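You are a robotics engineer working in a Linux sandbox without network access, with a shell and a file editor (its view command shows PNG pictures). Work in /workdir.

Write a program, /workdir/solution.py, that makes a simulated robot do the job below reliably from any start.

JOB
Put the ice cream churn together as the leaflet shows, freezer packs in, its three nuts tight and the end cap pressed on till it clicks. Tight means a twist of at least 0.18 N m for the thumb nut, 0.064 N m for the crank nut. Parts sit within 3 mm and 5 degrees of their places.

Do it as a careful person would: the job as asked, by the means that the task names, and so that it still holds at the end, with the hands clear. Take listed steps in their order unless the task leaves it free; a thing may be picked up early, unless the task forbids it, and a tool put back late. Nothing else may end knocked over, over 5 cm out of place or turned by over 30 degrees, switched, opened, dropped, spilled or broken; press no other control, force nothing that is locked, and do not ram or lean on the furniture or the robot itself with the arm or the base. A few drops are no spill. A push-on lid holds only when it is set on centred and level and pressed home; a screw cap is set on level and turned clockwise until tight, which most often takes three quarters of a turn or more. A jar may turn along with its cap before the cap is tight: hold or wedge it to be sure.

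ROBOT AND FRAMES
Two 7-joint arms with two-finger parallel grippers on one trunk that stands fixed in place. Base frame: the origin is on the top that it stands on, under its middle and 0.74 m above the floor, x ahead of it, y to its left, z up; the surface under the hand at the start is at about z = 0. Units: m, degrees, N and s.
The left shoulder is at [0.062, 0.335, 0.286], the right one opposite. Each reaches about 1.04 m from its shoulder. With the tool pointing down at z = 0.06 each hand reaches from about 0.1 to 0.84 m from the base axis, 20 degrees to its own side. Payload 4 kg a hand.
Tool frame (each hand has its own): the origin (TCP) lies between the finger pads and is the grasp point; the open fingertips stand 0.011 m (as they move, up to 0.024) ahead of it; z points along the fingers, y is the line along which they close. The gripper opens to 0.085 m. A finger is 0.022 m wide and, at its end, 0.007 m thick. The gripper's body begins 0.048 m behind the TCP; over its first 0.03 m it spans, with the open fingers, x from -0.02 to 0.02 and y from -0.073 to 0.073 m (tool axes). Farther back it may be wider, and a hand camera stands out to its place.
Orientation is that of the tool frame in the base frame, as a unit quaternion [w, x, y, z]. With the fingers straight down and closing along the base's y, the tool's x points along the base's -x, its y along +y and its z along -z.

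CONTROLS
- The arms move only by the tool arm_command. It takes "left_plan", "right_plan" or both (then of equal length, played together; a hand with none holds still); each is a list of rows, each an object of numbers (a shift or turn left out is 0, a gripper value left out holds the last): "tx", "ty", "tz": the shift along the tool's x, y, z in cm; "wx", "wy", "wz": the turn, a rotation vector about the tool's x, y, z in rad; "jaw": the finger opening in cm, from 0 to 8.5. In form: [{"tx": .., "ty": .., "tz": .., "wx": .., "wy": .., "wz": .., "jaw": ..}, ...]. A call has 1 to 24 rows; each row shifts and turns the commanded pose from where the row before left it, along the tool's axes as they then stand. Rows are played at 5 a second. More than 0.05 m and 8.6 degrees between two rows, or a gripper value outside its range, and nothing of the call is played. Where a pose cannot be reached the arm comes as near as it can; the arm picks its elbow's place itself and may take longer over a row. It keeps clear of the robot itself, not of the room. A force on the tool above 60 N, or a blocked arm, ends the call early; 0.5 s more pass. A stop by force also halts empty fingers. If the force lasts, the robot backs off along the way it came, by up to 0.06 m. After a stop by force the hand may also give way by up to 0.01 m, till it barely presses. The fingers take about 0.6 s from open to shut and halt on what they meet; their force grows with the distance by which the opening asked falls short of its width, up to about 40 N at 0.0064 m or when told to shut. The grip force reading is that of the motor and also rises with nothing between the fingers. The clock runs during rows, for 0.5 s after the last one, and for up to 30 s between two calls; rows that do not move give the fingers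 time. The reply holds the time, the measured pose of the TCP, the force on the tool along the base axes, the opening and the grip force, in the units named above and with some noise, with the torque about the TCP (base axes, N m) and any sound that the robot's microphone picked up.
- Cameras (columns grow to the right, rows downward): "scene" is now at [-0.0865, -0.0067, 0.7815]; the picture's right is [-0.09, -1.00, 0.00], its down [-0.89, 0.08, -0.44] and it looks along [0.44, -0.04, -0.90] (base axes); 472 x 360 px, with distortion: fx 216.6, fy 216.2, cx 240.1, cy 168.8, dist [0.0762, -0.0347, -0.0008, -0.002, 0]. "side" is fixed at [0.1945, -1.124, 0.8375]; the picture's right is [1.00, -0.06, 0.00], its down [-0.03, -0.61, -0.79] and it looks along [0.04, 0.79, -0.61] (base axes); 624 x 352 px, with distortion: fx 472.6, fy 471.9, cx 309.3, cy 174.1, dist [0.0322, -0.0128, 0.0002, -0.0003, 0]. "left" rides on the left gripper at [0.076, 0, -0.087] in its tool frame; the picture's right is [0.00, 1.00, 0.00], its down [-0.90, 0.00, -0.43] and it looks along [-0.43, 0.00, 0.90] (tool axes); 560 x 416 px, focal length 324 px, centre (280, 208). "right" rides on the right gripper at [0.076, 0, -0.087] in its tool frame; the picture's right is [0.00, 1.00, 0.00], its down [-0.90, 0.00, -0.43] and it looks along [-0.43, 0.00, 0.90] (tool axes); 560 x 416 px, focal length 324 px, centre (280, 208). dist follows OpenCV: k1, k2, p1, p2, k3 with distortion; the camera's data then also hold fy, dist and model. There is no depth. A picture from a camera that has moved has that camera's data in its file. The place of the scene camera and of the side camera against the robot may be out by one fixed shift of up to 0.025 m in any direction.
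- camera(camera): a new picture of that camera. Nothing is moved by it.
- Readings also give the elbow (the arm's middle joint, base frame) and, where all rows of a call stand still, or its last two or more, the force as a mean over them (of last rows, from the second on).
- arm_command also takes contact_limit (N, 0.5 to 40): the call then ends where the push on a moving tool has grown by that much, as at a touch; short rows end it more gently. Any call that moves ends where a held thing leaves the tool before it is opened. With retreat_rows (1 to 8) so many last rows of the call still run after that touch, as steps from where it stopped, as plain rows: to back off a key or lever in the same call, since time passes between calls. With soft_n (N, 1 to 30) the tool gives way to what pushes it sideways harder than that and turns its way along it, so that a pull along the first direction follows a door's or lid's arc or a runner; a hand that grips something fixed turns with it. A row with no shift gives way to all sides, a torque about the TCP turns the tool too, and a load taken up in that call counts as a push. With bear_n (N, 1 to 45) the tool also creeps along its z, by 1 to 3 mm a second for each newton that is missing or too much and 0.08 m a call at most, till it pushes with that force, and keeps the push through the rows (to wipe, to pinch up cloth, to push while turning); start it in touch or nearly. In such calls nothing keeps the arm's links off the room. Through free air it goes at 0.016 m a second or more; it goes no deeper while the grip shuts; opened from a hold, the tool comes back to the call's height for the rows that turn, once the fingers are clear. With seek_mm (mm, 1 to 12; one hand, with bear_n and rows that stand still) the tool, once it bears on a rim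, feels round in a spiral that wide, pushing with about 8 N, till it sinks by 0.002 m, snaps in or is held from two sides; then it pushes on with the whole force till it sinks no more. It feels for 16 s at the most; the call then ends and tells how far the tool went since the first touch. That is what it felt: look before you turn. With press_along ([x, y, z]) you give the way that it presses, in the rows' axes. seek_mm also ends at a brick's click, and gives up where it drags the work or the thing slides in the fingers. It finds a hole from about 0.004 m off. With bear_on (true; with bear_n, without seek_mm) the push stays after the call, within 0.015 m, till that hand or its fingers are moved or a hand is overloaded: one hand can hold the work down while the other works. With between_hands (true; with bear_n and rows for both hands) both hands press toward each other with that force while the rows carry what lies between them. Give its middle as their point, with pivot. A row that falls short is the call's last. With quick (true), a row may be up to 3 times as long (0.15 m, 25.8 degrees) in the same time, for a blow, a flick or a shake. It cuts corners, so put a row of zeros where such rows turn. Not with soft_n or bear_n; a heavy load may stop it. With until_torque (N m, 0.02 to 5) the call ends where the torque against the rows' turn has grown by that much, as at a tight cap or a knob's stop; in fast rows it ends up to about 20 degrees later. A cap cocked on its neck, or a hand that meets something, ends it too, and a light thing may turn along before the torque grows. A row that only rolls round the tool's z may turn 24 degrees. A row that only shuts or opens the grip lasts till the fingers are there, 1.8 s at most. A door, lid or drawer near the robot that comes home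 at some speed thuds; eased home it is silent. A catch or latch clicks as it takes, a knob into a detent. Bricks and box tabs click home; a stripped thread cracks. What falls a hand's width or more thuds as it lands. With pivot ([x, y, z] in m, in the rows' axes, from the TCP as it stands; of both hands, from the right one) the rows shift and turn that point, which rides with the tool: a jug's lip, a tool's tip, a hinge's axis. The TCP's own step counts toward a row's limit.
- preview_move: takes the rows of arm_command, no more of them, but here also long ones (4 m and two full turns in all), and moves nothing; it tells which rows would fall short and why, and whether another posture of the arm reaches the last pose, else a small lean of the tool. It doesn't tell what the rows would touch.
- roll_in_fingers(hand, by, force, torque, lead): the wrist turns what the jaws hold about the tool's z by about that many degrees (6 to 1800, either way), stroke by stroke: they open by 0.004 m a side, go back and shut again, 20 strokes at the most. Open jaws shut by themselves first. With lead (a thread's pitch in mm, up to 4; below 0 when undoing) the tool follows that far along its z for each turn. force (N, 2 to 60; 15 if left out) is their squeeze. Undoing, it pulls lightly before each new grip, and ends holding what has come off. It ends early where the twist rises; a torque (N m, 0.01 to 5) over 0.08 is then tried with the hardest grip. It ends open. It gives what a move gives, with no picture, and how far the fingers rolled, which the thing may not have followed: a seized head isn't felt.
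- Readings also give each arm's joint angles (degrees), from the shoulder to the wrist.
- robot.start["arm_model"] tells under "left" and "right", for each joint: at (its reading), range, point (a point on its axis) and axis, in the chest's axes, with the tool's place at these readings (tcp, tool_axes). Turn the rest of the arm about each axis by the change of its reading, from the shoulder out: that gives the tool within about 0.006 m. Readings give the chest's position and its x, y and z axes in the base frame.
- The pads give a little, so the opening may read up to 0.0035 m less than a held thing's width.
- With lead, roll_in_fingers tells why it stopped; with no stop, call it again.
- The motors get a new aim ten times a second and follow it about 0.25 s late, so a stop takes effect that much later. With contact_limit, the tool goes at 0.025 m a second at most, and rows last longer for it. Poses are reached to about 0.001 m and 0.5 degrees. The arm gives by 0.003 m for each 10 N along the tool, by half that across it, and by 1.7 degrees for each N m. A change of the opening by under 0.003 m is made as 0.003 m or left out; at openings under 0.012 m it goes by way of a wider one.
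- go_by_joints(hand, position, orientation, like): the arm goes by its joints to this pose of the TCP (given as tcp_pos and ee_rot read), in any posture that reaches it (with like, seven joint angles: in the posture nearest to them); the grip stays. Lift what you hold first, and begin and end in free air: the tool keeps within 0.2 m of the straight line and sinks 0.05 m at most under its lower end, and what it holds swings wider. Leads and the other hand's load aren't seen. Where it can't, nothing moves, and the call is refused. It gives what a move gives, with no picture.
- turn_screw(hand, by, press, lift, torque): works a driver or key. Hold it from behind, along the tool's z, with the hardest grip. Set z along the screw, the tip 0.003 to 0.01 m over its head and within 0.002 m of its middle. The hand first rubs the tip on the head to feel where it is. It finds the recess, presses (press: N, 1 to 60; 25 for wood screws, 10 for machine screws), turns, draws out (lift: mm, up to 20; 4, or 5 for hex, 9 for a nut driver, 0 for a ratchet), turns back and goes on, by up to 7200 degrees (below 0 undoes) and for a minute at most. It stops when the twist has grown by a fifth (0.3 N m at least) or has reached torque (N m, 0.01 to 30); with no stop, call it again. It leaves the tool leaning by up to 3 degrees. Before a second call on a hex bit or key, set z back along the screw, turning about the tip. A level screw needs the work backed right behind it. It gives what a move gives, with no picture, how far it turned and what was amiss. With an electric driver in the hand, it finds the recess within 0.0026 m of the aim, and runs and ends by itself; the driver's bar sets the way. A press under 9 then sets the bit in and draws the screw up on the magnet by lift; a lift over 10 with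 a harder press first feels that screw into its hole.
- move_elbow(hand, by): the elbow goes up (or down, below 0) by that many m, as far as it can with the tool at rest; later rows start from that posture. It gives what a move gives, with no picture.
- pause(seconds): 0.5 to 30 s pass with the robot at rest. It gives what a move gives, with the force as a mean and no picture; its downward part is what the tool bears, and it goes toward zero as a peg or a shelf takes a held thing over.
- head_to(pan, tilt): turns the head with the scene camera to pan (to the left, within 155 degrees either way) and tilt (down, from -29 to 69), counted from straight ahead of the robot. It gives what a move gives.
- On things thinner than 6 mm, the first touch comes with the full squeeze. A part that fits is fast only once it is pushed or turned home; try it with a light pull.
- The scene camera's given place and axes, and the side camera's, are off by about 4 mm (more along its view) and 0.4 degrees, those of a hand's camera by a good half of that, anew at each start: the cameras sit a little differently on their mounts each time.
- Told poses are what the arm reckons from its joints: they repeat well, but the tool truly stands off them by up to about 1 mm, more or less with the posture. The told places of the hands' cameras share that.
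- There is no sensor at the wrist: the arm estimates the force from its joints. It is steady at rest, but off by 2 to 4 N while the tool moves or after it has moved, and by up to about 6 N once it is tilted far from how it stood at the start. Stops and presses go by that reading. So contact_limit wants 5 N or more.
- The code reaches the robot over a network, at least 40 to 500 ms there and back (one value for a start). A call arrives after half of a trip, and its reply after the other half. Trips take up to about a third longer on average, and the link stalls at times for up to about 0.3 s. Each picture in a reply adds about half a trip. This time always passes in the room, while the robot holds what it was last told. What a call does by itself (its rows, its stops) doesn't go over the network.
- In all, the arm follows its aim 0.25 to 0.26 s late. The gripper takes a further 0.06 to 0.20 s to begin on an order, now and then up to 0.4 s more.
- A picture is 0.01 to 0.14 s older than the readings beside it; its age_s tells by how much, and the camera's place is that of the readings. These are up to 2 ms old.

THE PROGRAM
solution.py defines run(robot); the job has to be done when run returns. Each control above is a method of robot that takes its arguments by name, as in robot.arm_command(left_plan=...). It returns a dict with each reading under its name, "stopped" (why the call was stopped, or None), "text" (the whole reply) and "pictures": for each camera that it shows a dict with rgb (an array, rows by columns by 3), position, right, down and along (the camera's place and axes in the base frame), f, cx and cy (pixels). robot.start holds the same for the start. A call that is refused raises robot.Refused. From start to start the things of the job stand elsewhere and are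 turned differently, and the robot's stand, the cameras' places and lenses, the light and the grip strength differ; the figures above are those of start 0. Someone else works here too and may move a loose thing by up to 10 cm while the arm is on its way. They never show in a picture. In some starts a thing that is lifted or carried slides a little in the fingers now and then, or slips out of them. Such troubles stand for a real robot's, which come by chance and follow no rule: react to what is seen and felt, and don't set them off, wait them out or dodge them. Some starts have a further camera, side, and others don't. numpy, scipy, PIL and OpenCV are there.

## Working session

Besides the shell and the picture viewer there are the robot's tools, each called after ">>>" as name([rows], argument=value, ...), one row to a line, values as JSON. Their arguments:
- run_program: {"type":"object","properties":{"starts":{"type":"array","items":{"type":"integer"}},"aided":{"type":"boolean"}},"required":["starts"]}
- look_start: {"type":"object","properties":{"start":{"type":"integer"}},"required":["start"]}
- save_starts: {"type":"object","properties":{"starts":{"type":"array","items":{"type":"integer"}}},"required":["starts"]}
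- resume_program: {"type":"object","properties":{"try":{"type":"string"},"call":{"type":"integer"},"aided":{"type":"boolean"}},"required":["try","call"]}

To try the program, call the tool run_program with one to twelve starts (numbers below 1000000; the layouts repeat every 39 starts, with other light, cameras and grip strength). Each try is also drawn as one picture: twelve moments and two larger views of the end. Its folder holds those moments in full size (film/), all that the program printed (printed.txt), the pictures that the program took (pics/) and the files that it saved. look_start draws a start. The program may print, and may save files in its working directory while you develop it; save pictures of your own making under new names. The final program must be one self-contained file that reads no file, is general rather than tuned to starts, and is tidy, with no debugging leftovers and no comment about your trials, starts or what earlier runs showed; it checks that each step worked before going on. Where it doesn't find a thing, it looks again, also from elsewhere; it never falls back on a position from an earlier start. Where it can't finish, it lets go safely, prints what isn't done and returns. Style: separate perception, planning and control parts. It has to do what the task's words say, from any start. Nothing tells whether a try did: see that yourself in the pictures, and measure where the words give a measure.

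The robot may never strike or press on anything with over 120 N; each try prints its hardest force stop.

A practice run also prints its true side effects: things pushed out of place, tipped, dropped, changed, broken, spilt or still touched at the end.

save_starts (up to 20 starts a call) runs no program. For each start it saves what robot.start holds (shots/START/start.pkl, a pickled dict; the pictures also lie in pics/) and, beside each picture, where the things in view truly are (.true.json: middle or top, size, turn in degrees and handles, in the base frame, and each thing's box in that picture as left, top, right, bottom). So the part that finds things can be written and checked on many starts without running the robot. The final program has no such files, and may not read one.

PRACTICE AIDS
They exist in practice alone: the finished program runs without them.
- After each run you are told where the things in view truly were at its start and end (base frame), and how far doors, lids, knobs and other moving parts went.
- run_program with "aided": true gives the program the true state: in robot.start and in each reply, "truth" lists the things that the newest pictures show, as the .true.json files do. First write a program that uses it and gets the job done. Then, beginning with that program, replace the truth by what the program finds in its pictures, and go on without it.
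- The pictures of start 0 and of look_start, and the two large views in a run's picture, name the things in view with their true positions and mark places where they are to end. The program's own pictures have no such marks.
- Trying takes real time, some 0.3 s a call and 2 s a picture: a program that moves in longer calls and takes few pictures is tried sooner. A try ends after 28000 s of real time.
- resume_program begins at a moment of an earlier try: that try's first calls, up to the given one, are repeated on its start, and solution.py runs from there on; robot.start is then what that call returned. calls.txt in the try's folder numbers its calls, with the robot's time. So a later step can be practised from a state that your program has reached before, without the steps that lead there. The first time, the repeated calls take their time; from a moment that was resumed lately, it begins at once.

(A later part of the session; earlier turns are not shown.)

```bash
cd /workdir; cat src/75_worker.py src/70_arm.py
```

```text
# ======================================================================================
# Control: looking, travelling, gripping and putting down
# ======================================================================================

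# Where a hand's camera stands for a survey: x, y toward the arm's own side, and the pitch.
STATIONS = ((0.23, 0.10, 15), (0.42, 0.10, 20), (0.44, 0.33, 20), (0.28, 0.30, 5),
            (0.37, 0.53, 18), (0.17, 0.55, 8))
FURTHER_STATIONS = ((0.15, 0.02, 12), (0.33, -0.02, 15), (0.50, 0.22, 15), (0.33, 0.20, 5),
                    (0.47, 0.48, 15), (0.27, 0.46, 0), (0.28, 0.68, 15), (0.08, 0.60, 5))


class Worker:
    """Both arms at the table, with what they know of it."""

    def __init__(self, robot):
        self.arms = [Arm(robot, side) for side in ("left", "right")]
        self.scene = Scene()
        self.planner = Planner(self.scene, self.arms)
        self.other = self.planner.other

    def look(self, arm):
        view = arm.look()
        view.tint = arm.camera.tint
        view.robot = [*MAST, *arm.hulls()[:2], *self.other(arm).hulls(),
                      *hulls_of(*gripper_bodies(view)[0])]
        if arm.load:
            view.robot += hulls_of(arm.load.thing.kind.shape, view.tool @ arm.load.in_hand)
        return view

    def travel(self, arm, target):
        """Bring the tool to a pose in free air, over whatever is in the way."""
        route = self.planner.route(arm, target)
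        if route is None:
            raise Trouble(f"the {arm.side} arm has no free way")
        rise, stops = route
        if gap(rise, arm.kinematics.forward(arm.joints)[2]) > 0.002:
            arm.glide(raised(arm.pose, rise[2, 3] - arm.pose[2, 3]))
        for joints in stops:
            arm.swing_to(joints)
        if gap(target, arm.pose) > 0.003:
            arm.glide(target)
        if gap(target, arm.pose) > 0.01:
            raise Trouble(f"the {arm.side} arm fell short")

    def park(self, arm):
        if gap(arm.pose, arm.parking) > 0.03:
            self.travel(arm, arm.parking)

    def view_from(self, arm, x, y, pitch, height=0.46):
        """A picture with the hand's camera over a point, or None if it cannot get there."""
        axes = pointing(bearing(np.array([x, y]) - arm.kinematics.shoulder[:2]), pitch)
        target = shift(*([x, y, height] - apply(axes, arm.camera.mount[:3, 3]))) @ axes
        if self.planner.route(arm, target) is None:
            return None
        self.travel(arm, target)
        return self.look(arm)

    def survey(self, stations):
        """Pictures of the whole table from above, taken by one hand after the other."""
        views = []
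        for arm in self.arms:
            self.park(self.other(arm))
            arm.set_jaw(0.085)
            own = [view for x, y, pitch in stations[::arm.sign]
                   if (view := self.view_from(arm, x, y * arm.sign, pitch))]
            if arm.camera.tint is None:
                arm.camera.tint = table_tint(own)
            for view in own:
                view.tint = arm.camera.tint
            views += own
        return views

    def overlook(self, arm, point):
        """Pictures of the surroundings of a point, from above and from several sides."""
        views = []
        for angle in range(0, 360, 90):
            x, y, _ = point + 0.09 * heading_vector(angle)
            if view := self.view_from(arm, x, y, 18, 0.42):
                views.append(view)
        return views

    def take_stock(self):
        """Find the table and all things on it."""
        views = self.survey(STATIONS)
        self.scene.outline_table(views)
        self.scene.stock(views)
        if any(len(self.scene.all_of(kind)) < kind.count for kind in SEARCH_ORDER):
            self.scene.stock(views + self.survey(FURTHER_STATIONS))

    def search(self, kind, arm=None, near=None):
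        """Look for a missing thing: round a point if one is given, and then everywhere."""
        if arm:
            thing = self.scene.find(kind, self.overlook(arm, near), near, 0.25)
            if thing and thing.score >= Scene.SURE:
                self.scene.things.append(thing)
                return
        views = []
        for stations, least in ((STATIONS, 0.6), (FURTHER_STATIONS, Scene.LIKELY)):
            views += self.survey(stations)
            thing = self.scene.find(kind, views)
            if thing and thing.score >= least:
                self.scene.things.append(thing)
                return
        raise Trouble(f"the {kind.name} is nowhere to be seen")

    def side_view(self, arm, thing):
        """A picture of a thing from another direction than the hand now sees it."""
        space = self.planner.space(arm, posture=self.other(arm).joints)
        start = arm.pose
        for angle, axis in itertools.product((25, -25, 15, -15), "xy"):
            pivot = make_pose(start[:3, :3], thing.middle)
            pose = pivot @ turn(axis, angle) @ inverse(pivot) @ raised(start, 0.03)
            path = [arm.kinematics.solve(blend(start, pose, share)) for share in (0.3, 0.6, 1)]
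            if all(joints is not None for joints in path) and space.passable(
                    arm.kinematics, path, arm.opening, None, 0.012):
                arm.glide(pose)
                view = self.look(arm)
                arm.glide(start)
                return [view]
        return []

    def inspect(self, arm, thing):
        """Measure a thing from close by; one that is not there counts as lost."""
        views, before = [self.look(arm)], thing.pose
        seen = self.scene.update(thing, views)
        plain = tilt_of(thing.pose) < 1 and self.scene.is_level(
            thing.middle, np.hypot(*thing.kind.shape.high[:2]) + 0.004)
        if not seen or not (plain or gap(before, thing.pose) < 1.5 * MM):
            seen = self.scene.update(thing, views + self.side_view(arm, thing))
        if not seen:
            self.scene.things.remove(thing)
            self.scene.ghosts.append(thing)
            arm.lost = thing
            raise Trouble(f"the {thing.kind.name} is not where it was")

    def approach(self, things, seat):
        """Bring a hand over one of some things and check it from there; returns the transfer."""
        for attempt in range(5):
            transfer = self.planner.transfer(things, seat)
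            if transfer is None:
                raise Trouble(f"the {seat.kind.name} cannot be gripped where it lies")
            pick, arm, things = transfer.pick, transfer.pick.arm, [transfer.thing]
            step = step_of(inverse(arm.pose) @ pick.standoff)
            if attempt and np.linalg.norm(step[:3]) < 0.02 and np.linalg.norm(step[3:]) < 0.6:
                return transfer
            self.park(self.other(arm))
            if abs(arm.opening - pick.opening) > 0.02:
                arm.set_jaw(pick.opening)
            with self.on_trial(arm, pick.tool):
                self.travel(arm, pick.standoff)
            self.inspect(arm, transfer.thing)
        raise Trouble(f"the {seat.kind.name} is hard to make out")

    @contextmanager
    def on_trial(self, arm, tool):
        """A pose of the tool that leads to trouble is avoided afterwards."""
        try:
            yield
        except Trouble:
            if not arm.lost:
                self.planner.avoid(arm, tool)
            raise

    def close_on(self, pick):
        """Move in from the standoff and shut the fingers; backs out if the part is not met."""
        arm = pick.arm
        arm.glide(pick.standoff, jaw=pick.opening)
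        if not arm.feel(pick.tool @ shift(z=-0.015)):
            arm.feel(pick.tool, 0.003)
        if gap(arm.pose, pick.tool) < 2.5 * MM:
            arm.set_jaw(0)
            if abs(arm.opening / MM + 0.4 - pick.hold.width) < 2.5:
                return
            arm.set_jaw(pick.opening)
        arm.glide(pick.standoff)
        raise Trouble(f"the {arm.side} hand missed its grip")

    def grip(self, thing, pick):
        arm = pick.arm
        with self.on_trial(arm, pick.tool):
            self.close_on(pick)
        in_hand = inverse(arm.pose) @ pick.part
        off_centre = apply(in_hand, np.array(pick.hold.point) * MM)[1]
        arm.load = Load(thing, pick.hold, shift(y=-off_centre) @ in_hand)
        self.scene.things.remove(thing)

    def check_load(self, arm, view):
        """Measure how a part sits in the hand."""
        load = arm.load
        near = [thing.body for thing in self.scene.things if gap(thing.pose, view.tool) < 0.3]
        fit = fit_in_hand(load.thing.kind, load.hold, view.tool @ load.in_hand, view, near)
        load.in_hand = inverse(view.tool) @ fit.pose
        return fit

    def let_go(self, arm, pose):
        """Open the fingers on a part that is then at a pose."""
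        load, arm.load = arm.load, None
        load.thing.pose = pose
        self.scene.things.append(load.thing)
        arm.set_jaw((load.hold.width + 7) * MM)

    def put_down(self, arm, goal):
        """Set the part in a hand down on the table."""
        with self.on_trial(arm, goal @ inverse(arm.load.in_hand)):
            self.travel(arm, raised(goal, 0.04) @ inverse(arm.load.in_hand))
        self.check_load(arm, self.look(arm))
        tool = goal @ inverse(arm.load.in_hand)
        if not arm.feel(raised(tool, 0.008)):
            arm.feel(raised(tool, -4 * MM), 0.002)
        if arm.pose[2, 3] - tool[2, 3] > 5 * MM:
            self.planner.avoid(arm, tool)
            raise Trouble("something is in the way on the table")
        self.let_go(arm, goal)
        arm.glide(raised(arm.pose, 0.05))

    def fetch(self, things, seat):
        """Take one of some things so that it can go to a seat; returns the arm and the goal."""
        for _ in range(5):
            transfer = self.approach(things, seat)
            self.grip(transfer.thing, transfer.pick)
            if transfer.goals.final:
                return transfer.pick.arm, transfer.goal
            self.put_down(transfer.pick.arm, transfer.goal)
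            things = [transfer.thing]
        raise Trouble(f"the {seat.kind.name} could not be stood up")

    def recover(self):
        """After trouble: put down what is held, and look for what was lost."""
        for arm in self.arms:
            if arm.load:
                goal = self.planner.spot_for_load(arm)
                if goal is None:
                    raise Trouble(f"there is no room for the {arm.load.thing.kind.name}")
                self.put_down(arm, goal)
            if arm.lost:
                lost, arm.lost = arm.lost, None
                if arm.pose[2, 3] < 0.25:
                    arm.feel(raised(arm.pose, 0.08))
                arm.set_jaw(0.07)
                self.search(lost.kind, arm, lost.middle * [1, 1, 0])


# ======================================================================================
# Control: moves of one arm
# ======================================================================================

class Trouble(Exception):
    """A step did not go as planned."""


class Refusal(Trouble):
    """The robot did not take a move on."""


class Failure(Exception):
    """A step went wrong in a way that another try would not mend."""


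def poses_between(start, target, pace):
    """Even steps from one pose to another."""
    angle = np.degrees(np.linalg.norm(step_of(inverse(start) @ target)[3:]))
    count = int(max(gap(start, target) / pace, angle / 8)) + 1
    return [blend(start, target, (index + 1) / count) for index in range(count)]


def row_of(start, target):
    step = step_of(inverse(start) @ target) * [100, 100, 100, 1, 1, 1]
    return dict(zip(("tx", "ty", "tz", "wx", "wy", "wz"), step.tolist()))


@dataclass
class Load:
    """A thing in a hand, with its pose in the tool frame."""

    thing: Thing
    hold: Hold
    in_hand: np.ndarray


class Arm:
    """An arm with its hand and its camera."""

    def __init__(self, robot, side):
        self.robot, self.side, self.readings = robot, side, robot.start
        self.sign = 1 if side == "left" else -1
        self.kinematics = Kinematics(robot.start["arm_model"][side], robot.start["chest position"])
        self.camera = HandCamera(robot.start["pictures"][side], self.pose, self.opening)
        self.parking = shift(0.24, 0.66 * self.sign, 0.38) @ pointing(62 * self.sign)
        self.parking_joints = self.kinematics.solve(self.parking)
        self.load, self.lost = None, None

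    @property
    def pose(self):
        w, x, y, z = self.readings[self.side + "_ee_rot"]
        return make_pose(Rotation.from_quat([x, y, z, w]).as_matrix(),
                         self.readings[self.side + "_tcp_pos"])

    @property
    def joints(self):
        return np.array(self.readings[self.side + "_joint angles"])

    @property
    def opening(self):
        return self.readings[self.side + "_width"]

    @property
    def burden(self):
        return self.load and (self.load.thing.kind, self.load.in_hand)

    @property
    def part(self):
        """The pose of the part in the hand."""
        return self.pose @ self.load.in_hand

    def hulls(self, joints=None):
        return self.kinematics.hulls(self.joints if joints is None else joints, self.opening)

    def look(self):
        picture = self.robot.camera(camera=self.side)["pictures"][self.side]
        return self.camera.view(picture, self.opening)

    def call(self, control, **arguments):
        """Use a control of the robot and keep its readings; returns why it stopped, or None."""
        try:
            self.readings = control(**arguments)
        except self.robot.Refused as refusal:
            raise Refusal(f"the {self.side} arm refused a move: {refusal}") from refusal
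        stopped = self.readings["stopped"]
        if self.load and ("left the tool" in (stopped or "")
                          or self.opening < (self.load.hold.width - 3.2) * MM):
            self.load.thing.pose = self.part
            self.lost, self.load = self.load.thing, None
            raise Trouble(f"the {self.lost.kind.name} slipped out of the fingers")
        return stopped

    def play(self, rows, **options):
        """Play rows of any number; returns why they were stopped, or None."""
        for first in range(0, len(rows), 24):
            plan = {self.side + "_plan": rows[first:first + 24]}
            if stopped := self.call(self.robot.arm_command, **plan, **options):
                return stopped
        return None

    def _line(self, target, pace):
        """Rows for a straight move that eases into its end."""
        poses = [self.pose, *poses_between(self.pose, target, pace)]
        if gap(*poses[-2:]) > 0.012:
            poses[-1:] = [blend(*poses[-2:], share) for share in (0.6, 0.9, 1)]
        return [row_of(a, b) for a, b in zip(poses, poses[1:])]

    def glide(self, target, jaw=None):
        """Move on a straight line through free air."""
        rows = self._line(target, 0.03)
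        if jaw is not None:
            rows[0]["jaw"] = jaw * 100
        if stopped := self.play(rows):
            raise Trouble(f"the {self.side} arm was stopped: {stopped}")

    def feel(self, target, pace=0.005):
        """Move gently toward a pose; returns whether something was touched."""
        return bool(self.play(self._line(target, pace), contact_limit=7))

    def set_jaw(self, opening):
        self.play([{"jaw": float(np.clip(opening * 100, 0, 8.5))}])

    def swing_to(self, joints):
        """Move by the joints to a posture; if that is refused, lead the tool along the same way."""
        target = self.kinematics.forward(joints)[2]
        x, y, z, w = Rotation.from_matrix(target[:3, :3]).as_quat().tolist()
        try:
            stopped = self.call(self.robot.go_by_joints, hand=self.side, like=joints.tolist(),
                                position=target[:3, 3].tolist(), orientation=[w, x, y, z])
        except Refusal:
            poses = [self.pose]
            for posture in joint_path(self.joints, joints)[1:]:
                poses += poses_between(poses[-1], self.kinematics.forward(posture)[2], 0.03)
            stopped = self.play([row_of(a, b) for a, b in zip(poses, poses[1:])])
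        if stopped or gap(self.pose, target) > 0.02:
            raise Trouble(f"the {self.side} arm was stopped: {stopped or 'it fell short'}")

    def press(self, force, **options):
        """Push straight down with a force; returns whether a click was heard."""
        down = (-self.pose[2, :3]).tolist()
        self.play([{"tz": 0}] * 10, bear_n=force, press_along=down, **options)
        return any(sound in self.readings["text"] for sound in ("snap", "click"))

    def roll(self, degrees, torque):
        """Turn a nut between the fingers; returns the degrees and whether the torque was reached."""
        stopped = self.call(self.robot.roll_in_fingers, hand=self.side, by=degrees, force=15,
                            torque=torque, lead=float(np.sign(degrees) * THREAD / MM))
        rolled = np.copysign(self.readings.get("fingers rolled", degrees), degrees)
        return rolled, "torque asked for" in (stopped or "")
```

```bash
cd /workdir; cat src/60_grasp.py
```

```text
# ======================================================================================
# Planning: where to grip a part and how to bring it to its place
# ======================================================================================

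PITCHES = (0, 10, -10, 20, -20, 30, -30, 38, -38, 45, -45, 52, -52, 60, -60, 75, -75, 90, -90)
STANDOFF = 0.07


def grasp_pose(hold, azimuth, pitch):
    """The tool in a part's frame, set so that the pads' lowest corner is at the hold's depth."""
    side = 1 if pitch >= 0 else -1
    corner = shift(-side * 11 * MM, 0, fingertip(hold.width * MM))
    aside = -side * (11 - abs(pitch) * 19 / 90) * heading_vector(azimuth + 90)
    point = (np.array(hold.point) + aside - hold.depth * UP) * MM
    return shift(*point) @ pointing(azimuth + 90, pitch) @ inverse(corner)


def squared(thing):
    """A thing's pose, with the y of a round one made level."""
    if thing.kind.turns or tilt_of(thing.pose) < 1:
        return thing.pose
    return thing.pose @ turn("z", bearing(thing.pose[2, :2]))


def crowding(room):
    return (max(0.012 - room, 0) / 0.004) ** 2


def cheapest(options):
    return min(filter(None, options), key=lambda option: option.cost, default=None)


@dataclass
class Pick:
    """A way for an arm to grip a part that lies at a pose."""

    arm: object
    hold: Hold
    pitch: float
    part: np.ndarray
    tool: np.ndarray
    opening: float = 0.0
    cost: float = 0.0

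    @property
    def in_hand(self):
        return inverse(self.tool) @ self.part

    @property
    def final(self):
        return self.hold.slant is not None and abs(self.pitch) <= self.hold.slant

    @property
    def standoff(self):
        return self.tool @ shift(z=-STANDOFF)


@dataclass
class Goals:
    """Poses to which a part may be brought from rise above; final if they are in the churn.

    The hand has to be free to roll by each of the rolls there.
    """

    poses: list
    rise: float = 0.05
    final: bool = False
    rolls: tuple = (0,)


@dataclass
class Transfer:
    """A pick of a thing and the pose, one of some goals, to which it brings the thing."""

    thing: Thing
    pick: Pick
    goals: Goals
    goal: np.ndarray
    cost: float


@dataclass
class Seat:
    """The place of a part on the one that carries it; heights are in mm above that place.

    The part meets the first thing at entry, is clear of the churn at clear and is let go at drop.
    yaws are the turns about z that fit, aside is how far the hand stands back to see the seat
    and twist is the torque to which a nut is tightened.
    """

    kind: Kind
    carrier: Kind
    offset: np.ndarray
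    entry: float
    clear: float
    yaws: tuple = tuple(range(0, 360, 15))
    drop: float = 0.0
    aside: float = 0.0
    twist: float = 0.0
    parent: Thing = None
    arms: tuple = ()

    @property
    def pose(self):
        return self.parent.pose @ metres(self.offset)

    @property
    def goals(self):
        return Goals([self.pose @ shift(z=self.drop * MM) @ turn("z", yaw) for yaw in self.yaws],
                     (self.clear - self.drop) * MM, True,
                     (0, 45, -45, 90, -90) if self.twist else (0,))

    def nearest(self, pose):
        """The place of release that takes the least turn from a pose of the part."""
        goals = self.goals.poses
        if self.kind.turns:
            return max(goals, key=lambda goal: goal[:3, 0] @ pose[:3, 0])
        return make_pose(swing(pose[:3, 2], goals[0][:3, 2])[:3, :3] @ pose[:3, :3], goals[0][:3, 3])

    def place(self, pose):
        """Where a part comes to rest that is let go in about a pose."""
        return self.nearest(pose) @ shift(z=-self.drop * MM)

    def height(self, pose):
        return pose[2, 3] - self.pose[2, 3]


class Planner:
    """Chooses arms, grasps and routes in a scene."""

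    GOOD = 12

    def __init__(self, scene, arms):
        self.scene, self.arms, self.failures = scene, arms, []

    def other(self, arm):
        return self.arms[arm is self.arms[0]]

    def avoid(self, arm, tool):
        """Make a pose that did not work dearer for an arm."""
        self.failures.append((arm, tool))

    def space(self, arm, focus=None, without=(), posture=None, extra=()):
        """What surrounds an arm, with the other one parked or in a given posture."""
        other = self.other(arm)
        hulls = other.hulls(other.parking_joints if posture is None else posture)
        fixtures = [*MAST, scattered(MAST[1]), arm.hulls()[0], *hulls[:3], *extra,
                    *(scattered(hull, 40) for hull in hulls[3:])]
        things = [thing for thing in self.scene.things if thing not in without]
        return Space(self.scene, things, fixtures, focus)

    def route(self, arm, target):
        """A way for an arm from where it is now."""
        space = self.space(arm, posture=self.other(arm).joints)
        return Router(space, arm.kinematics, arm.opening, arm.burden).route(arm.joints, target)

    def reach_cost(self, arm, space, poses):
        """The cost of an arm's postures along straight moves through poses, or None."""
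        postures = [arm.kinematics.solve(pose) for pose in poses]
        if any(joints is None for joints in postures) or np.ptp(postures, axis=0).max() > 60:
            return None
        room = space.arm_room(arm.kinematics, postures[0])
        if room < 0.008:
            return None
        travel = abs(postures[0] - arm.joints) @ [2, 1, 0, 1, 1, 1, 0.5] / 500
        failures = sum(who is arm and gap(tool, poses[0]) < 0.015
                       and np.trace(tool[:3, :3].T @ poses[0][:3, :3]) > 2.92
                       for who, tool in self.failures)
        strain = max(map(arm.kinematics.strain, postures))
        return 2 * strain + crowding(room / 3) + travel + 7 * failures

    def picks(self, thing, arms, final):
        """The ways to grip a thing, cheapest first; with final, only those fit for assembly."""
        part, picks = squared(thing), []
        own = apply(part, thing.kind.shape.fine)
        for arm in arms:
            space = self.space(arm, apply(part, np.array(thing.kind.holds[0].point) * MM), [thing])
            for hold in thing.kind.holds:
                lever = part[:2, :3] @ (np.array(hold.point) * MM - thing.kind.shape.centre)
                sag = (thing.kind is PACK) * np.linalg.norm(lever) / 0.008
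                for azimuth, pitch in itertools.product(hold.azimuths, PITCHES):
                    pick = Pick(arm, hold, pitch, part, part @ grasp_pose(hold, azimuth, pitch))
                    if (pick.final or not final) and self._make_room(pick, space, own):
                        pick.cost += sag
                        picks.append(pick)
        return sorted(picks, key=lambda pick: pick.cost)

    def _make_room(self, pick, space, own):
        """Raise a pick clear of the floor and choose its opening; False if it cannot be made."""
        hold, slope = pick.hold, 180 - tilt_of(pick.tool)
        if slope > 62 or abs(pick.tool[2, 1]) > 0.45:
            return False
        cost = self.reach_cost(pick.arm, space, [pick.tool, pick.standoff, raised(pick.tool, 0.06)])
        if cost is None:
            return False
        shut, wide = (hand_solid(round(hold.width + extra)) for extra in (0, 14))
        lift = max(1.2 * MM - min(space.floor_room(hand, pick.tool) for hand in (shut, wide)), 0)
        if lift > 8 * MM or lift * abs(pick.part[2, 2]) > 0.6 * hold.depth * MM:
            return False
        pick.tool = raised(pick.tool, lift)
        way = [pick.tool @ shift(z=-back) for back in (0, 0.02, 0.045, STANDOFF)]
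        options = []
        for extra in (14, 8):
            opening = (hold.width + extra) * MM
            room = min(space.hand_room(pose, opening) for pose in [*way, raised(pick.tool, 0.04)])
            options.append((crowding(room) + (extra < 10), room, opening))
            if room > 0.008:
                break
        crowd, room, pick.opening = min(options)
        pick.cost = cost + crowd + lift / (2.5 * MM) + abs(pick.pitch) / 12 + (slope / 40) ** 2
        return room > 1.5 * MM and hand_solid(round(hold.width + 8)).distance(pick.tool, own) > 0

    def best_goal(self, arm, space, in_hand, width, goals):
        """The cheapest of the goals for a held part, as (cost, pose), or None."""
        options = []
        for index, goal in enumerate(goals.poses):
            tool = goal @ inverse(in_hand)
            if tilt_of(tool) > 115:
                cost = self.reach_cost(arm, space, [tool, raised(tool, goals.rise)])
                if cost is not None:
                    roll = abs(arm.kinematics.solve(tool)[6]) + max(goals.rolls)
                    options.append((cost + max(roll - 160, 0) / 10, index, tool))
        best = None
        for cost, index, tool in sorted(options):
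            if best and cost > best[0]:
                break
            low = min(space.hand_room(tool @ turn("z", roll), width + 7 * MM) for roll in goals.rolls)
            high = min(space.hand_room(raised(tool, up), width + 7 * MM) for up in (0.008, 0.025, 0.05))
            floor = space.floor_room(hand_solid(round(width / MM)), tool)
            cost += crowding(high) / 2
            if min(low, high) > 1.2 * MM and floor > 0.5 * MM and (not best or cost < best[0]):
                best = cost, goals.poses[index]
        return best

    def _best_transfer(self, thing, picks, goals):
        focus = apply(goals.poses[0], np.array(thing.kind.holds[0].point) * MM)
        spaces = {arm: self.space(arm, focus, [thing]) for arm in self.arms}
        best = None
        for pick in picks:
            if best and pick.cost > best.cost - 1:
                break
            found = self.best_goal(pick.arm, spaces[pick.arm], pick.in_hand, pick.hold.width * MM,
                                   goals)
            if found and (not best or pick.cost + found[0] < best.cost):
                best = Transfer(thing, pick, goals, found[1], pick.cost + found[0])
        return best

    def finishers(self, seat):
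        """The arms that could fit a part into its seat."""
        hold = seat.kind.holds[0]
        focus = apply(seat.pose, np.array(hold.point) * MM)
        grasps = [inverse(grasp_pose(hold, hold.azimuths[0], pitch))
                  for pitch in PITCHES if abs(pitch) <= hold.slant]
        spaces = {arm: self.space(arm, focus) for arm in seat.arms or self.arms}
        return tuple(arm for arm, space in spaces.items() if any(
            self.best_goal(arm, space, grasp, hold.width * MM, seat.goals) for grasp in grasps))

    def direct(self, thing, seat):
        """The best transfer of a thing straight to its seat, or None."""
        return self._best_transfer(thing, self.picks(thing, seat.arms, True), seat.goals)

    def free_spots(self, thing, givers, takers):
        """Level places with room for a thing, in easy reach of a giving and of a taking arm."""
        scene, radius = self.scene, thing.kind.shape.radius
        points = self.space(self.arms[0], without=[thing]).points
        tree = cKDTree(points[points[:, 2] < 0.2, :2])
        spots = []
        for x, y in itertools.product(np.arange(0.13, 0.56, 0.02), np.arange(-0.7, 0.71, 0.02)):
            spot = np.array([x, y, 0])
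            room = tree.query(spot[:2])[0] - radius
            if room > 0.025 and scene.on_table(spot, radius + 0.05) and scene.is_level(
                    spot, radius + 0.015):
                strain = sum(min(max(abs(np.hypot(*(spot - arm.kinematics.shoulder)[:2]) - 0.46)
                                     - 0.16, 0) for arm in arms) for arms in (givers, takers))
                cost = 40 * max(0.09 - room, 0) + 2 * np.linalg.norm(spot - thing.middle)
                cost += not scene.on_table(spot, 0.14)
                spots.append((cost + 30 * strain, spot + scene.floor(spot) * UP))
        kept = []
        for _, spot in sorted(spots, key=lambda spot: spot[0]):
            if all(np.linalg.norm(spot - other) > 0.06 for other in kept):
                kept.append(spot)
        return kept[:14]

    @staticmethod
    def goals_at(kind, spot, rest, yaws=range(0, 360, 20)):
        """The poses of a part that rests on a spot."""
        middle = shift(*-apply(rest, kind.shape.middle)) @ rest
        return Goals([set_on(kind.shape, shift(*spot) @ turn("z", yaw) @ middle, spot[2])
                      for yaw in yaws])

    @staticmethod
    def _afterwards(transfer, plan, seat):
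        """What a plan gives for a thing once it has been transferred."""
        thing = transfer.thing
        before, thing.pose = thing.pose, transfer.goal
        onward = plan(thing, seat)
        thing.pose = before
        return onward

    def stand_up(self, thing, seat):
        """A transfer to a spot on the table from which a thing can go to its seat, or None."""
        picks = [pick for pick in self.picks(thing, self.arms, False) if abs(pick.pitch) < 65]
        if not picks or thing.kind is SHAFT:
            return None
        options = []
        for spot in self.free_spots(thing, {pick.arm for pick in picks}, seat.arms):
            transfer = self._best_transfer(thing, picks, self.goals_at(thing.kind, spot, np.eye(4)))
            if transfer and (onward := self._afterwards(transfer, self.direct, seat)):
                transfer.cost += onward.cost
                options.append(transfer)
                if len(options) > 2 or transfer.cost < picks[0].cost + 7:
                    break
        return cheapest(options)

    def lay_down(self, thing, seat):
        """A transfer that lays a thing where it can be taken up better, or None."""
        picks = self.picks(thing, self.arms, False)
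        if not picks:
            return None
        lying = abs(tilt_of(thing.pose) - 90) < 10
        rest = make_pose(squared(thing)[:3, :3], 0) if lying else ON_SIDE
        plan = self.direct if thing.kind is SHAFT else self.stand_up
        for spot in self.free_spots(thing, {pick.arm for pick in picks}, self.arms)[:5]:
            options = [self._best_transfer(thing, picks, self.goals_at(
                thing.kind, spot, rest, (yaw, yaw + 20, yaw + 40))) for yaw in range(0, 360, 60)]
            for transfer in sorted(filter(None, options), key=lambda option: option.cost):
                if self._afterwards(transfer, plan, seat):
                    return transfer
        return None

    def _choose(self, things, seat):
        direct = cheapest(self.direct(thing, seat) for thing in things)
        if direct and direct.cost < self.GOOD:
            return direct
        return (cheapest([direct, *(self.stand_up(thing, seat) for thing in things)])
                or cheapest(self.lay_down(thing, seat) for thing in things))

    def _has_routes(self, transfer):
        """Whether the arm can get to both ends of a transfer; an end that is shut in is avoided."""
        pick, arm = transfer.pick, transfer.pick.arm
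        router = Router(self.space(arm, without=[transfer.thing]), arm.kinematics,
                        pick.hold.width * MM, (transfer.thing.kind, pick.in_hand))
        goal = transfer.goal @ inverse(pick.in_hand)
        for tool, start in ((pick.tool, pick.tool), (goal, raised(goal, transfer.goals.rise))):
            joints = arm.kinematics.solve(start)
            if joints is None or not router.climb(router.rises(joints), 0.002):
                self.avoid(arm, tool)
                return False
        return True

    def transfer(self, things, seat):
        """The next move for one of some things: to the seat or else to a better spot; or None."""
        for _ in range(8):
            transfer = self._choose(things, seat)
            if transfer is None or self._has_routes(transfer):
                return transfer
        return None

    def spot_for_load(self, arm):
        """A pose on the table in which an arm can leave what it holds, or None."""
        load = arm.load
        thing = Thing(load.thing.kind, arm.part)
        rests = [np.eye(4)] * (thing.kind is not SHAFT) + [ON_SIDE, ON_END, ON_SIDE.T, ON_END.T]
        spots = self.free_spots(thing, [arm], [arm])[:6]
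        for drop, rest, spot in itertools.product((0, 0.006, 0.02), rests, spots):
            goals = self.goals_at(thing.kind, spot + drop * UP, rest)
            if found := self.best_goal(arm, self.space(arm, spot), load.in_hand,
                                       load.hold.width * MM, goals):
                return found[1]
        return None

    def steadying(self, turner, crank):
        """How the other arm can hold the grip of a crank at a pose while one arm turns its nut."""
        holder, hold = self.other(turner), GRIP.holds[0]
        heading = bearing(crank[:3, 3] - turner.kinematics.shoulder)
        turning = shift(*crank[:3, 3] + 0.035 * UP) @ pointing(heading)
        posture = turner.kinematics.solve(turning)
        if posture is None or turner.kinematics.solve(raised(turning, 0.065)) is None:
            return None
        hand = thinned(np.concatenate([scattered(hull, 60) for hull in hand_hulls(0.04)]), 0.015)
        swept = np.concatenate([apply(turning @ turn("z", roll), hand) for roll in range(0, 360, 12)])
        grip = crank @ metres(CRANK_PIN @ shift(z=8))
        space = self.space(holder, grip[:3, 3], self.scene.all_of(CRANK, GRIP), posture,
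                           [thinned(np.r_[swept, swept + 0.03 * UP], 0.008)])
        picks = []
        for offset, slope, side in itertools.product(range(-45, 46, 15), (55, 65, 75, 85), (1, -1)):
            tool = grip @ grasp_pose(hold, offset + 90 * side, slope * side)
            pick = Pick(holder, hold, slope * side, grip, tool, (hold.width + 14) * MM)
            cost = self.reach_cost(holder, space, [tool, pick.standoff, raised(pick.standoff, 0.06)])
            room = cost is not None and min(space.hand_room(pose, pick.opening)
                                            for pose in (tool, pick.standoff))
            if room > 0.008:
                pick.cost = cost + crowding(room / 2) + (offset / 30) ** 2
                picks.append(pick)
        return cheapest(picks)
```

```bash
cd /workdir; cat src/25_parts.py src/45_scene.py
```

```text
# ======================================================================================
# The parts of the churn, each drawn upright on its origin, and the things around them
# ======================================================================================

FLOOR = 12.0
SLEEVES = [turn("z", angle) @ shift(62.5) for angle in (45, 135, 225, 315)]
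STUDS = [shift(104), shift(-104)]
CRANK_PIN = shift(70)
BOARD = 8.0
STAND = shift(122, -90)
THREAD, THREAD_LENGTH = 1 * MM, 6 * MM


def draw_tub():
    shape = Shape().lathe([(0, 0), (85.4, 0), (93, 126), (83.8, 126), (80.4, FLOOR), (0, FLOOR)],
                          sides=64)
    shape.lathe([(48.7, FLOOR), (48.7, 20.5), (44.6, 20.5), (44.6, FLOOR)], sides=48, smooth=(0, 3))
    for sleeve in SLEEVES:
        shape.tube((13.3, 30.6), (11.4, 28.4), FLOOR, 35, sleeve)
    for stud, angle in zip(STUDS, (0, 180)):
        shape.lathe([(9.1, 126), (9.1, 150), (0, 150)], stud)
        shape.lathe([(3, 150), (3, 167), (2, 168), (0, 168)], stud, sides=16, smooth=(1,))
        shape.prism([(89, 100), (115.2, 120), (115.2, 126), (89, 126)], -12.9, 12.9,
                    turn("z", angle) @ turn("x", 90))
    return shape.finish(1.5)


def draw_can():
    shape = Shape().lathe([(0, 0), (43, 0), (44, 1), (44, 118), (41.7, 118), (41.7, 4), (0, 4)],
                          sides=48, smooth=(1, 5))
    return shape.lathe([(8, 4), (8, 17), (4.5, 17), (4.5, 4)], smooth=(0,)).finish(1.2)


def draw_shaft():
    shape = Shape().lathe([(0, 0), (3, 0), (4, 1.5), (4, 14.5)], sides=16, smooth=(2, 3))
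    shape.lathe([(0, 14.5), (10, 14.5), (10, 17.5), (0, 17.5)])
    shape.box((4, 4), 17.5, 166).box((3.2, 3.2), 169.3, 169.4)
    return shape.lathe([(3, 169.4), (3, 179), (1.9, 180), (0, 180)], sides=16,
                       smooth=(0, 1)).finish(0.8)


def draw_paddle():
    shape = Shape().tube((9, 9), (5.3, 5.3), 0, 28)
    for angle in (0, 90, 180, 270):
        shape.box((14.5, 1.6), 1.5, 19.4, turn("z", angle) @ shift(23.5))
    return shape.finish(0.8)


def draw_lid():
    return Shape().lathe([(6.3, 6), (36.1, 6), (36.1, 0), (38.9, 0), (40.7, 1.8), (40.7, 6),
                          (46, 6), (46, 9), (14, 9), (14, 22), (6.9, 22), (6.3, 21), (6.3, 6)],
                         sides=48, smooth=(12,)).finish(1)


def draw_pack():
    shape = Shape().box((26.5, 9.9), 0.5, 95.3)
    shape.edges = []
    corners = np.array(list(itertools.product((-25.3, 25.3), (-8.7, 8.7), (1.7, 94.1)))) * MM
    shape.walls += [(a, b, 1.7 * MM, 1.7 * MM) for a, b in itertools.combinations(corners, 2)
                    if np.count_nonzero(a - b) == 1]
    return shape.lathe([(8.45, 95.8), (8.45, 109), (7.5, 110), (0, 110)], smooth=(1,)).finish(1)


def draw_bridge():
    end = [(104 + 13 * np.cos(t), 13 * np.sin(t)) for t in np.linspace(0.1, 2.26, 10)]
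    ring = [(19 * np.cos(t), 19 * np.sin(t)) for t in np.linspace(0.74, 1.47, 5)]
    half = end + ring + [(-x, y) for x, y in (end + ring)[::-1]]
    shape = Shape().prism(half + [(x, -y) for x, y in half[::-1]], 0, 8, smooth=True)
    for hole, radius in zip([np.eye(4), *STUDS], (9.3, 5, 5)):
        shape.lathe([(radius, 8)], hole)
    return shape.finish(1)


def draw_collar(hole, neck, shoulder, radius, height):
    return Shape().lathe([(hole, 0), (neck, 0), (neck, shoulder), (radius, shoulder),
                          (radius, height), (hole, height), (hole, 0)], smooth=(6,)).finish(0.7)


def draw_crank():
    shape = Shape().tube((11.3, 11.3), (4.55, 4.55), 0, 16).box((33.5, 8), 0, 8, shift(44.8))
    return shape.lathe([(4, 8), (4, 56), (3.6, 56), (3.6, 63), (2.55, 64), (0, 64)], CRANK_PIN,
                       sides=16, smooth=(2, 3)).finish(0.8)


def draw_grip():
    return Shape().lathe([(5.1, 0), (9.9, 0), (11.7, 15), (11.7, 30), (9.9, 45), (5.6, 45),
                          (5.1, 44), (5.1, 0)], smooth=(2, 3, 7)).finish(0.7)


def draw_dome(hole, radius, shoulder, top, height):
    return Shape().lathe([(hole, 0), (radius, 0), (radius, shoulder), (top, height),
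                          (0, height)]).finish(0.6)


def draw_pack_board():
    shape = Shape().box((150, 135), 0, BOARD)
    for x in (-120, -60, 0, 60):
        shape.tube((15, 32), (12.4, 29), BOARD, 33, shift(x, -90))
    return shape.lathe([(12, BOARD), (12, 25.5), (5, 25.5)], STAND).finish(2)


def draw_bridge_board():
    shape = Shape().box((150, 140), 0, BOARD)
    for x in (-55, 55):
        shape.box((4, 24), BOARD, 18, shift(x, 110))
    return shape.finish(2)


def draw_leaflet():
    return Shape().prism([(0, 0), (286, 0), (143, 259)], -210.5, 210.5, turn("x", 90)).finish(3)


def draw_lugs():
    shape = Shape()
    for stud in STUDS:
        shape.box((11, 12.9), 120, 126, stud).lathe([(9.1, 126), (9.1, 150)], stud)
    return shape.finish(3)


@dataclass(frozen=True)
class Hold:
    """A place to grip a part (mm): the fingers close along one of the azimuths about its z.

    They reach depth below the point, and may lean by up to slant when the part is fitted;
    a hold without a slant only serves to stand the part up.
    """

    point: tuple
    width: float
    depth: float
    slant: float = None
    azimuths: tuple = tuple(range(0, 360, 15))


@dataclass(eq=False)
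class Kind:
    """A sort of thing: how it looks, how it may lie and where it is gripped.

    turns is the order of its symmetry about z (0 if round), patch the piece of it that has the
    colour, and perches the heights, besides table and board, at which it may be laid out.
    """

    name: str
    shape: Shape
    colour: str
    turns: int = 0
    count: int = 1
    rests: tuple = ()
    holds: tuple = ()
    patch: Shape = None
    perches: tuple = ()
    loose: bool = True

    def __post_init__(self):
        self.patch = self.patch or self.shape
        self.rests = (np.eye(4), *self.rests)


ON_SIDE, ON_END, OVER = turn("x", 90), turn("y", 90), turn("x", 180)
TUMBLED = (turn("x", 25), turn("x", 52), ON_SIDE, OVER)
SQUARE, ACROSS, ALONG = (0, 90, 180, 270), (90, 270), (0, 180)

TUB = Kind("tub", draw_tub(), "red", 2, patch=draw_lugs())
CAN = Kind("can", draw_can(), "grey", patch=Shape().lathe([(44, 117), (44, 118)]).finish(3),
           holds=tuple(Hold(tuple(108 * UP + 42.85 * heading_vector(angle)), 4, 10, 20,
                            (angle, angle + 180)) for angle in range(0, 360, 30)))
SHAFT = Kind("shaft", draw_shaft(), "pale", 4, rests=(turn("x", 92),), perches=(11,),
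             holds=(Hold((0, 0, 155), 8, 12, 60, SQUARE),))
PADDLE = Kind("paddle", draw_paddle(), "pale", 4, 3, (OVER,),
              (Hold((0, 0, 24), 18, 3.5, 20, SQUARE),))
LID = Kind("lid", draw_lid(), "red", rests=(turn("x", 160),),
           holds=(Hold((0, 0, 16), 28, 5.5, 20),))
PACK = Kind("freezer pack", draw_pack(), "blue", 2, 4,
            (ON_SIDE, ON_END, turn("x", 45), turn("y", 45)),
            (Hold((0, 0, 103), 16.9, 6, 20), Hold((0, 0, 70), 20.8, 14, None, ACROSS),
             *(Hold((0, 0, z), 54, 14, None, ALONG) for z in (80, 55, 25))),
            Shape().box((27, 10.4), 0, 95.8).finish(3))
BRIDGE = Kind("bridge", draw_bridge(), "red", 2, perches=(18,),
              holds=(Hold((0, 0, 4), 38, 7, 38, ACROSS),))
THUMB_NUT = Kind("thumb nut", draw_collar(3.7, 8.1, 4, 12.8, 14), "yellow", 0, 2, TUMBLED,
                 (Hold((0, 0, 9), 26, 6, 0),))
BUSHING = Kind("bushing", draw_collar(6, 9, 8.2, 14, 18), "pale", 0, 1, TUMBLED,
               (Hold((0, 0, 13.5), 28, 4, 30),))
CRANK = Kind("crank", draw_crank(), "pale", 1,
             rests=tuple(turn("x", angle) for angle in (20, -20, 92, -92)),
             holds=(Hold((0, 0, 9), 22.4, 6.5, 30, ACROSS), Hold((70, 0, 36), 7.8, 12)))
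GRIP = Kind("crank grip", draw_grip(), "brown", rests=(ON_SIDE,),
            holds=(Hold((0, 0, 27), 23.4, 11, 60), Hold((0, 0, 38), 22.6, 4), Hold((0, 0, 8), 22.6, 18)))
CRANK_NUT = Kind("crank nut", draw_dome(3, 12.6, 13.2, 10.75, 17.3), "green", 0, 1, TUMBLED,
                 (Hold((0, 0, 8), 25.6, 5, 0),))
CAP = Kind("end cap", draw_dome(3, 8.82, 11, 5.96, 14.2), "black", 0, 1, TUMBLED,
           (Hold((0, 0, 7), 18.1, 4.5, 0), Hold((0, 0, 5), 18.1, 18)))
PACK_BOARD = Kind("pack board", draw_pack_board(), "plywood", 1, loose=False)
BRIDGE_BOARD = Kind("bridge board", draw_bridge_board(), "plywood", 1, loose=False)
LEAFLET = Kind("leaflet", draw_leaflet(), "print", 2, loose=False)
BOARDS = (PACK_BOARD, BRIDGE_BOARD)
SEARCH_ORDER = (TUB, LEAFLET, PACK_BOARD, BRIDGE_BOARD, CAN, PACK, LID, BRIDGE, SHAFT, THUMB_NUT,
                CRANK_NUT, PADDLE, CRANK, BUSHING, GRIP, CAP)


class Scene:
    """What is known to be on the table."""

    MIDDLE, HALF = np.array([0.29, 0.0, 0.0]), np.array([0.39, 0.9])
    SURE, LIKELY = 0.5, 0.42

    def __init__(self):
        self.things, self.clutter, self.ghosts = [], [], []
        self.grid = Grid(self.MIDDLE, self.HALF, 3 * MM)
        self.table = np.ones(self.grid.size, np.uint8)

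    def all_of(self, *kinds):
        return [thing for thing in self.things if thing.kind in kinds]

    @property
    def wall(self):
        """How far ahead the wall is, before which the leaflet stands."""
        return min((leaflet.middle[0] + 0.09 for leaflet in self.all_of(LEAFLET)), default=0.7)

    def floor(self, points):
        """Height of the table or of a board under points."""
        heights = np.zeros(points.shape[:-1])
        for board in self.all_of(*BOARDS):
            local = apply(inverse(board.pose), points)[..., :2]
            heights[(abs(local) < board.kind.shape.high[:2]).all(-1)] = BOARD * MM
        return heights

    def is_level(self, point, radius):
        """Whether no edge of a board runs within radius of a point."""
        ring = np.array([heading_vector(angle) for angle in range(0, 360, 30)])
        return np.ptp(self.floor(point + radius * ring)) == 0

    def on_table(self, point, radius):
        """Whether the table goes on for radius all round a point."""
        ring = point + radius * np.array([heading_vector(angle) for angle in range(0, 360, 45)])
        cells = ((ring - self.grid.corner)[:, 1::-1] / self.grid.cell).astype(int)
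        inside = (cells >= 0).all() and (cells < self.grid.size).all()
        return inside and self.table[tuple(cells.T)].all()

    def evidence(self, colour, views):
        """Evidence of a colour beside the known things; a board hides only other boards."""
        hulls = [hull for thing in self.things
                 for hull in hulls_of(*thing.body)[thing.kind in BOARDS and colour != "plywood":]]
        return Evidence(colour, views, hulls + self.clutter, self.grid, self.table)

    def outline_table(self, views):
        """Find how far the table goes and where cloth lies on it."""
        wood = (self.evidence("wood", views).share(self.grid) > 0.6).astype(np.uint8)
        wood = cv2.morphologyEx(wood, cv2.MORPH_OPEN, np.ones((9, 9), np.uint8))
        hull = fill_hulls(self.grid.size, [np.argwhere(wood)[:, ::-1]])
        self.table = cv2.erode(hull, np.ones((5, 5), np.uint8))
        cloth = (self.evidence("teal", views).share(self.grid) > 0.45).astype(np.uint8)
        cloth = cv2.dilate(cv2.erode(cloth, np.ones((9, 9), np.uint8)), np.ones((13, 13), np.uint8))
        for outline in cv2.findContours(cloth, cv2.RETR_EXTERNAL, cv2.CHAIN_APPROX_SIMPLE)[0]:
            foot = np.array([self.grid.point(row, column) for column, row in outline[:, 0]])
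            self.clutter.append(np.r_[foot, 0.8 * foot + 0.2 * foot.mean(0) + 0.04 * UP])

    def spots(self, kind, evidence, near, reach):
        """Likely places of a kind: where its colour shows from all sides at its height."""
        patch, cell = kind.patch, self.grid.cell
        size = np.clip(np.sort(np.ptp(patch.hulls[0], axis=0))[1], 0.015, 0.2) / cell
        allowed = self.table
        if near is not None:
            centre = ((near - self.grid.corner)[:2] / cell).astype(int).tolist()
            allowed = allowed & cv2.circle(0 * allowed, centre, int(reach / cell), 1, -1)
        found = []
        for height in {round(apply(set_on(kind.shape, rest, 0.004), patch.middle)[2] / 0.015)
                       for rest in kind.rests}:
            grid = Grid(self.MIDDLE + 0.015 * height * UP, self.HALF, cell)
            share = evidence.share(grid) ** 2
            blobs = cv2.GaussianBlur(share, (0, 0), size / 4)
            blobs = (blobs - 0.7 * kind.loose * cv2.blur(share, (int(3 * size),) * 2)) * allowed
            for _ in range(5):
                row, column = np.unravel_index(blobs.argmax(), blobs.shape)
                found.append((blobs[row, column], grid.point(row, column)))
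                cv2.circle(blobs, (int(column), int(row)), int(size + patch.radius / cell / 2), 0, -1)
        found.sort(key=lambda spot: -spot[0])
        spots = []
        for value, point in found:
            if value > max(0.2 * found[0][0], 0.02) and all(
                    np.linalg.norm(point - other) > 0.02 for other in spots):
                spots.append(point)
        return spots[:6]

    def settle(self, shape, pose):
        """The pose in which a shape comes to rest if it only tips and sinks."""
        centre = apply(pose, shape.centre)
        points = apply(pose, np.r_[shape.corners, shape.surface]) - centre
        points = points[points[:, 2] < points[:, 2].min() + 0.022]
        points = points[::len(points) // 900 + 1]
        axes = np.array([heading_vector(angle) for angle in range(0, 360, 15)] + [np.zeros(3)])
        tip, step = np.eye(3), np.radians(2)
        for _ in range(40):
            tips = Rotation.from_rotvec(axes * step).as_matrix() @ tip
            moved = points @ tips.transpose(0, 2, 1)
            heights = (self.floor(centre + moved) - moved[..., 2]).max(1)
            if heights.min() < heights[-1] - 1e-6:
                tip = tips[heights.argmin()]
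            elif (step := step / 2) < 0.002:
                break
        pose = make_pose(tip, np.r_[centre[:2], heights.min()]) @ shift(*-centre) @ pose
        return levelled(pose) if tilt_of(pose) < 2 else pose

    def resting(self, kind, pose):
        """Distinct poses near a given one in which a thing can rest."""
        if not kind.loose or kind is TUB:
            return [set_on(kind.shape, levelled(pose), 0)]
        poses = [set_on(kind.shape, levelled(pose), perch * MM) for perch in kind.perches
                 if tilt_of(pose) < 20]
        level = self.is_level(apply(pose, kind.shape.middle), kind.shape.radius + 0.004)
        for x, y in [(0, 0)] + [(3, 3), (-3, 3), (3, -3), (-3, -3)] * (not level):
            rest = self.settle(kind.shape, shift(x * MM, y * MM) @ pose)
            rest = shift(-x * MM, -y * MM) @ rest
            if all(abs(rest - other)[2] @ [10, 10, 0, 400] > 1 for other in poses):
                poses.append(rest)
        return poses

    def judge(self, kind, pose, evidence, views, spread):
        """Fit a thing to the views and give it a score for its colour and its edges."""
        blockers = [thing.body for thing in self.things
                    if thing.kind.loose and gap(thing.pose, pose) < 0.25]
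        fit = fit_shape(kind.shape, pose, views, spread, blockers)
        mirrors = kind is SHAFT and tilt_of(pose) < 20
        match = 0.7 if mirrors else max(evidence.match(kind.patch, fit.pose, views), 0)
        return Thing(kind, fit.pose, np.sqrt(match * fit.support) - 0.02 * tilt_of(fit.pose) / 90)

    def refine(self, kind, pose, evidence, views):
        """The thing that fits the views best near a pose; resting poses are preferred."""
        slack = np.clip(kind.shape.radius / 15, 3 * MM, 8 * MM)
        lean = np.clip(0.3 / kind.shape.radius, 2, 10)
        spin = min(lean, 8) if kind.turns or tilt_of(pose) > 10 else 0.01
        free = self.judge(kind, pose, evidence, views, freedom(slack, slack, lean, spin))
        options = [free] * (kind.loose and kind is not TUB and len(views) > 1)
        starts = [free.pose, pose] if tilt_of(pose) < 1 and tilt_of(free.pose) > 5 else [free.pose]
        for rest in [rest for start in starts for rest in self.resting(kind, start)]:
            loose = 0.01 if tilt_of(rest) < 1 else 1
            spread = freedom(slack, loose * 0.7 * MM, loose * 2, spin)
            options.append(self.judge(kind, rest, evidence, views, spread))
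            options[-1].score += 0.03
        return max(options, key=lambda option: option.score)

    def guesses(self, kind, evidence, near, reach):
        """Rough poses for a kind, each with the views that show it best."""
        guesses, spots = [], self.spots(kind, evidence, near, reach)
        if kind is TUB:
            poses = [shift(*(a + b)[:2] / 2) @ turn("z", bearing(a - b))
                     for a, b in itertools.combinations(spots, 2)
                     if abs(np.linalg.norm(a - b) - gap(*STUDS) * MM) < 0.03]
            return [(pose, evidence.best_views(apply(pose, kind.shape.coarse), 3)) for pose in poses]
        for spot in spots:
            level = self.floor(spot) * kind.loose
            poses = guess_poses(kind, evidence, spot, level)
            if poses and not kind.loose:
                poses = guess_poses(kind, evidence, apply(poses[0], kind.patch.middle), level)
            kept = []
            for pose in poses:
                alike = sum(np.allclose(pose[2, :3], other[2, :3]) for other in kept)
                if alike < 2 and not (kind is SHAFT and tilt_of(pose) < 20):
                    kept.append(pose)
            for pose in kept[:7]:
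                if views := evidence.best_views(apply(pose, kind.patch.surface[::20]), 3):
                    match = evidence.match(kind.patch, pose, views) - 0.04 * tilt_of(pose) / 90
                    guesses.append((match, pose, views))
        guesses.sort(key=lambda guess: -guess[0])
        return [guess[1:] for guess in guesses[:6] if guess[0] > max(0.6 * guesses[0][0], 0.15)]

    def find(self, kind, views, near=None, reach=0.13):
        """The best sighting of a thing of a kind that is not among the known ones, or None."""
        evidence = self.evidence(kind.colour, views)
        guesses = self.guesses(kind, evidence, near, reach)
        for board in self.all_of(PACK_BOARD) * (kind is SHAFT):
            pose = raised(board.pose @ metres(STAND), kind.perches[0] * MM)
            guesses.append((pose, evidence.best_views(apply(pose, kind.shape.surface[::20]), 3)))
        sightings = [self.refine(kind, pose, evidence, seen) for pose, seen in guesses if seen]
        for thing, ghost in itertools.product(sightings, self.ghosts):
            thing.score -= 0.1 * (ghost.kind is kind and gap(ghost.pose, thing.pose) < 0.015)
        return max(sightings, key=lambda thing: thing.score, default=None)

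    def stock(self, views):
        """Add all that the views show and that is not known yet; doubtful things go last."""
        for least in (0.55, self.LIKELY):
            for kind in SEARCH_ORDER:
                for _ in range(kind.count - len(self.all_of(kind))):
                    thing = self.find(kind, views)
                    small = kind.shape.radius < 0.05
                    if not thing or thing.score < (least if small else self.LIKELY):
                        break
                    self.things.append(thing)
        for board, bridge in itertools.product(self.all_of(BRIDGE_BOARD), self.all_of(BRIDGE)):
            if apply(inverse(board.pose), bridge.middle)[1] < 0:
                board.pose = board.pose @ turn("z", 180)

    def update(self, thing, views, reach=0.13):
        """Look for a known thing at its pose, then round it; returns whether it was seen."""
        self.things.remove(thing)
        evidence = self.evidence(thing.kind.colour, views)
        seen = self.refine(thing.kind, thing.pose, evidence, views)
        if seen.score < 0.62 or gap(seen.pose, thing.pose) > 4 * MM:
            other = self.find(thing.kind, views, thing.middle, reach)
            seen = other if other and other.score > seen.score else seen
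        self.things.append(thing)
        expected = np.linalg.norm(seen.middle - thing.middle) < 4 * MM
        if seen.score < (self.LIKELY if expected else self.SURE):
            return False
        thing.pose, thing.score = seen.pose, seen.score
        return True


def fit_in_hand(kind, hold, pose, view, blockers):
    """Fit a gripped part, which can have slid and swung between the pads."""
    axes, pivot = view.tool[:3, :3], apply(pose, np.array(hold.point) * MM)
    free_spin = kind.turns and (len(hold.azimuths) > 4 or kind is BRIDGE)

    def fit(swung, wider):
        start = shift(*pivot) @ nudge(np.r_[0, 0, 0, np.radians(swung) * axes[:, 1]])
        start = start @ shift(*-pivot) @ pose
        lever = apply(start, kind.shape.middle) - pivot
        spins = np.c_[axes[:, :2], start[:3, 2]] * np.radians([0.5, 3, 2 if free_spin else 0.2])
        spread = np.block([[axes * [2 * MM, 0.3 * MM, 2 * MM], np.cross(spins.T, lever).T],
                           [np.zeros((3, 3)), spins]])
        return fit_shape(kind.shape, start, [view], wider * spread, blockers)

    best = fit(0, 1)
    for swung in (0, 12, -12, 24, -24, 36, -36, 48, -48):
        if not swung or best.support < 0.58:
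            other = fit(swung, 2 if swung else 3)
            best = other if other.support > best.support + 0.06 else best
    return best
```

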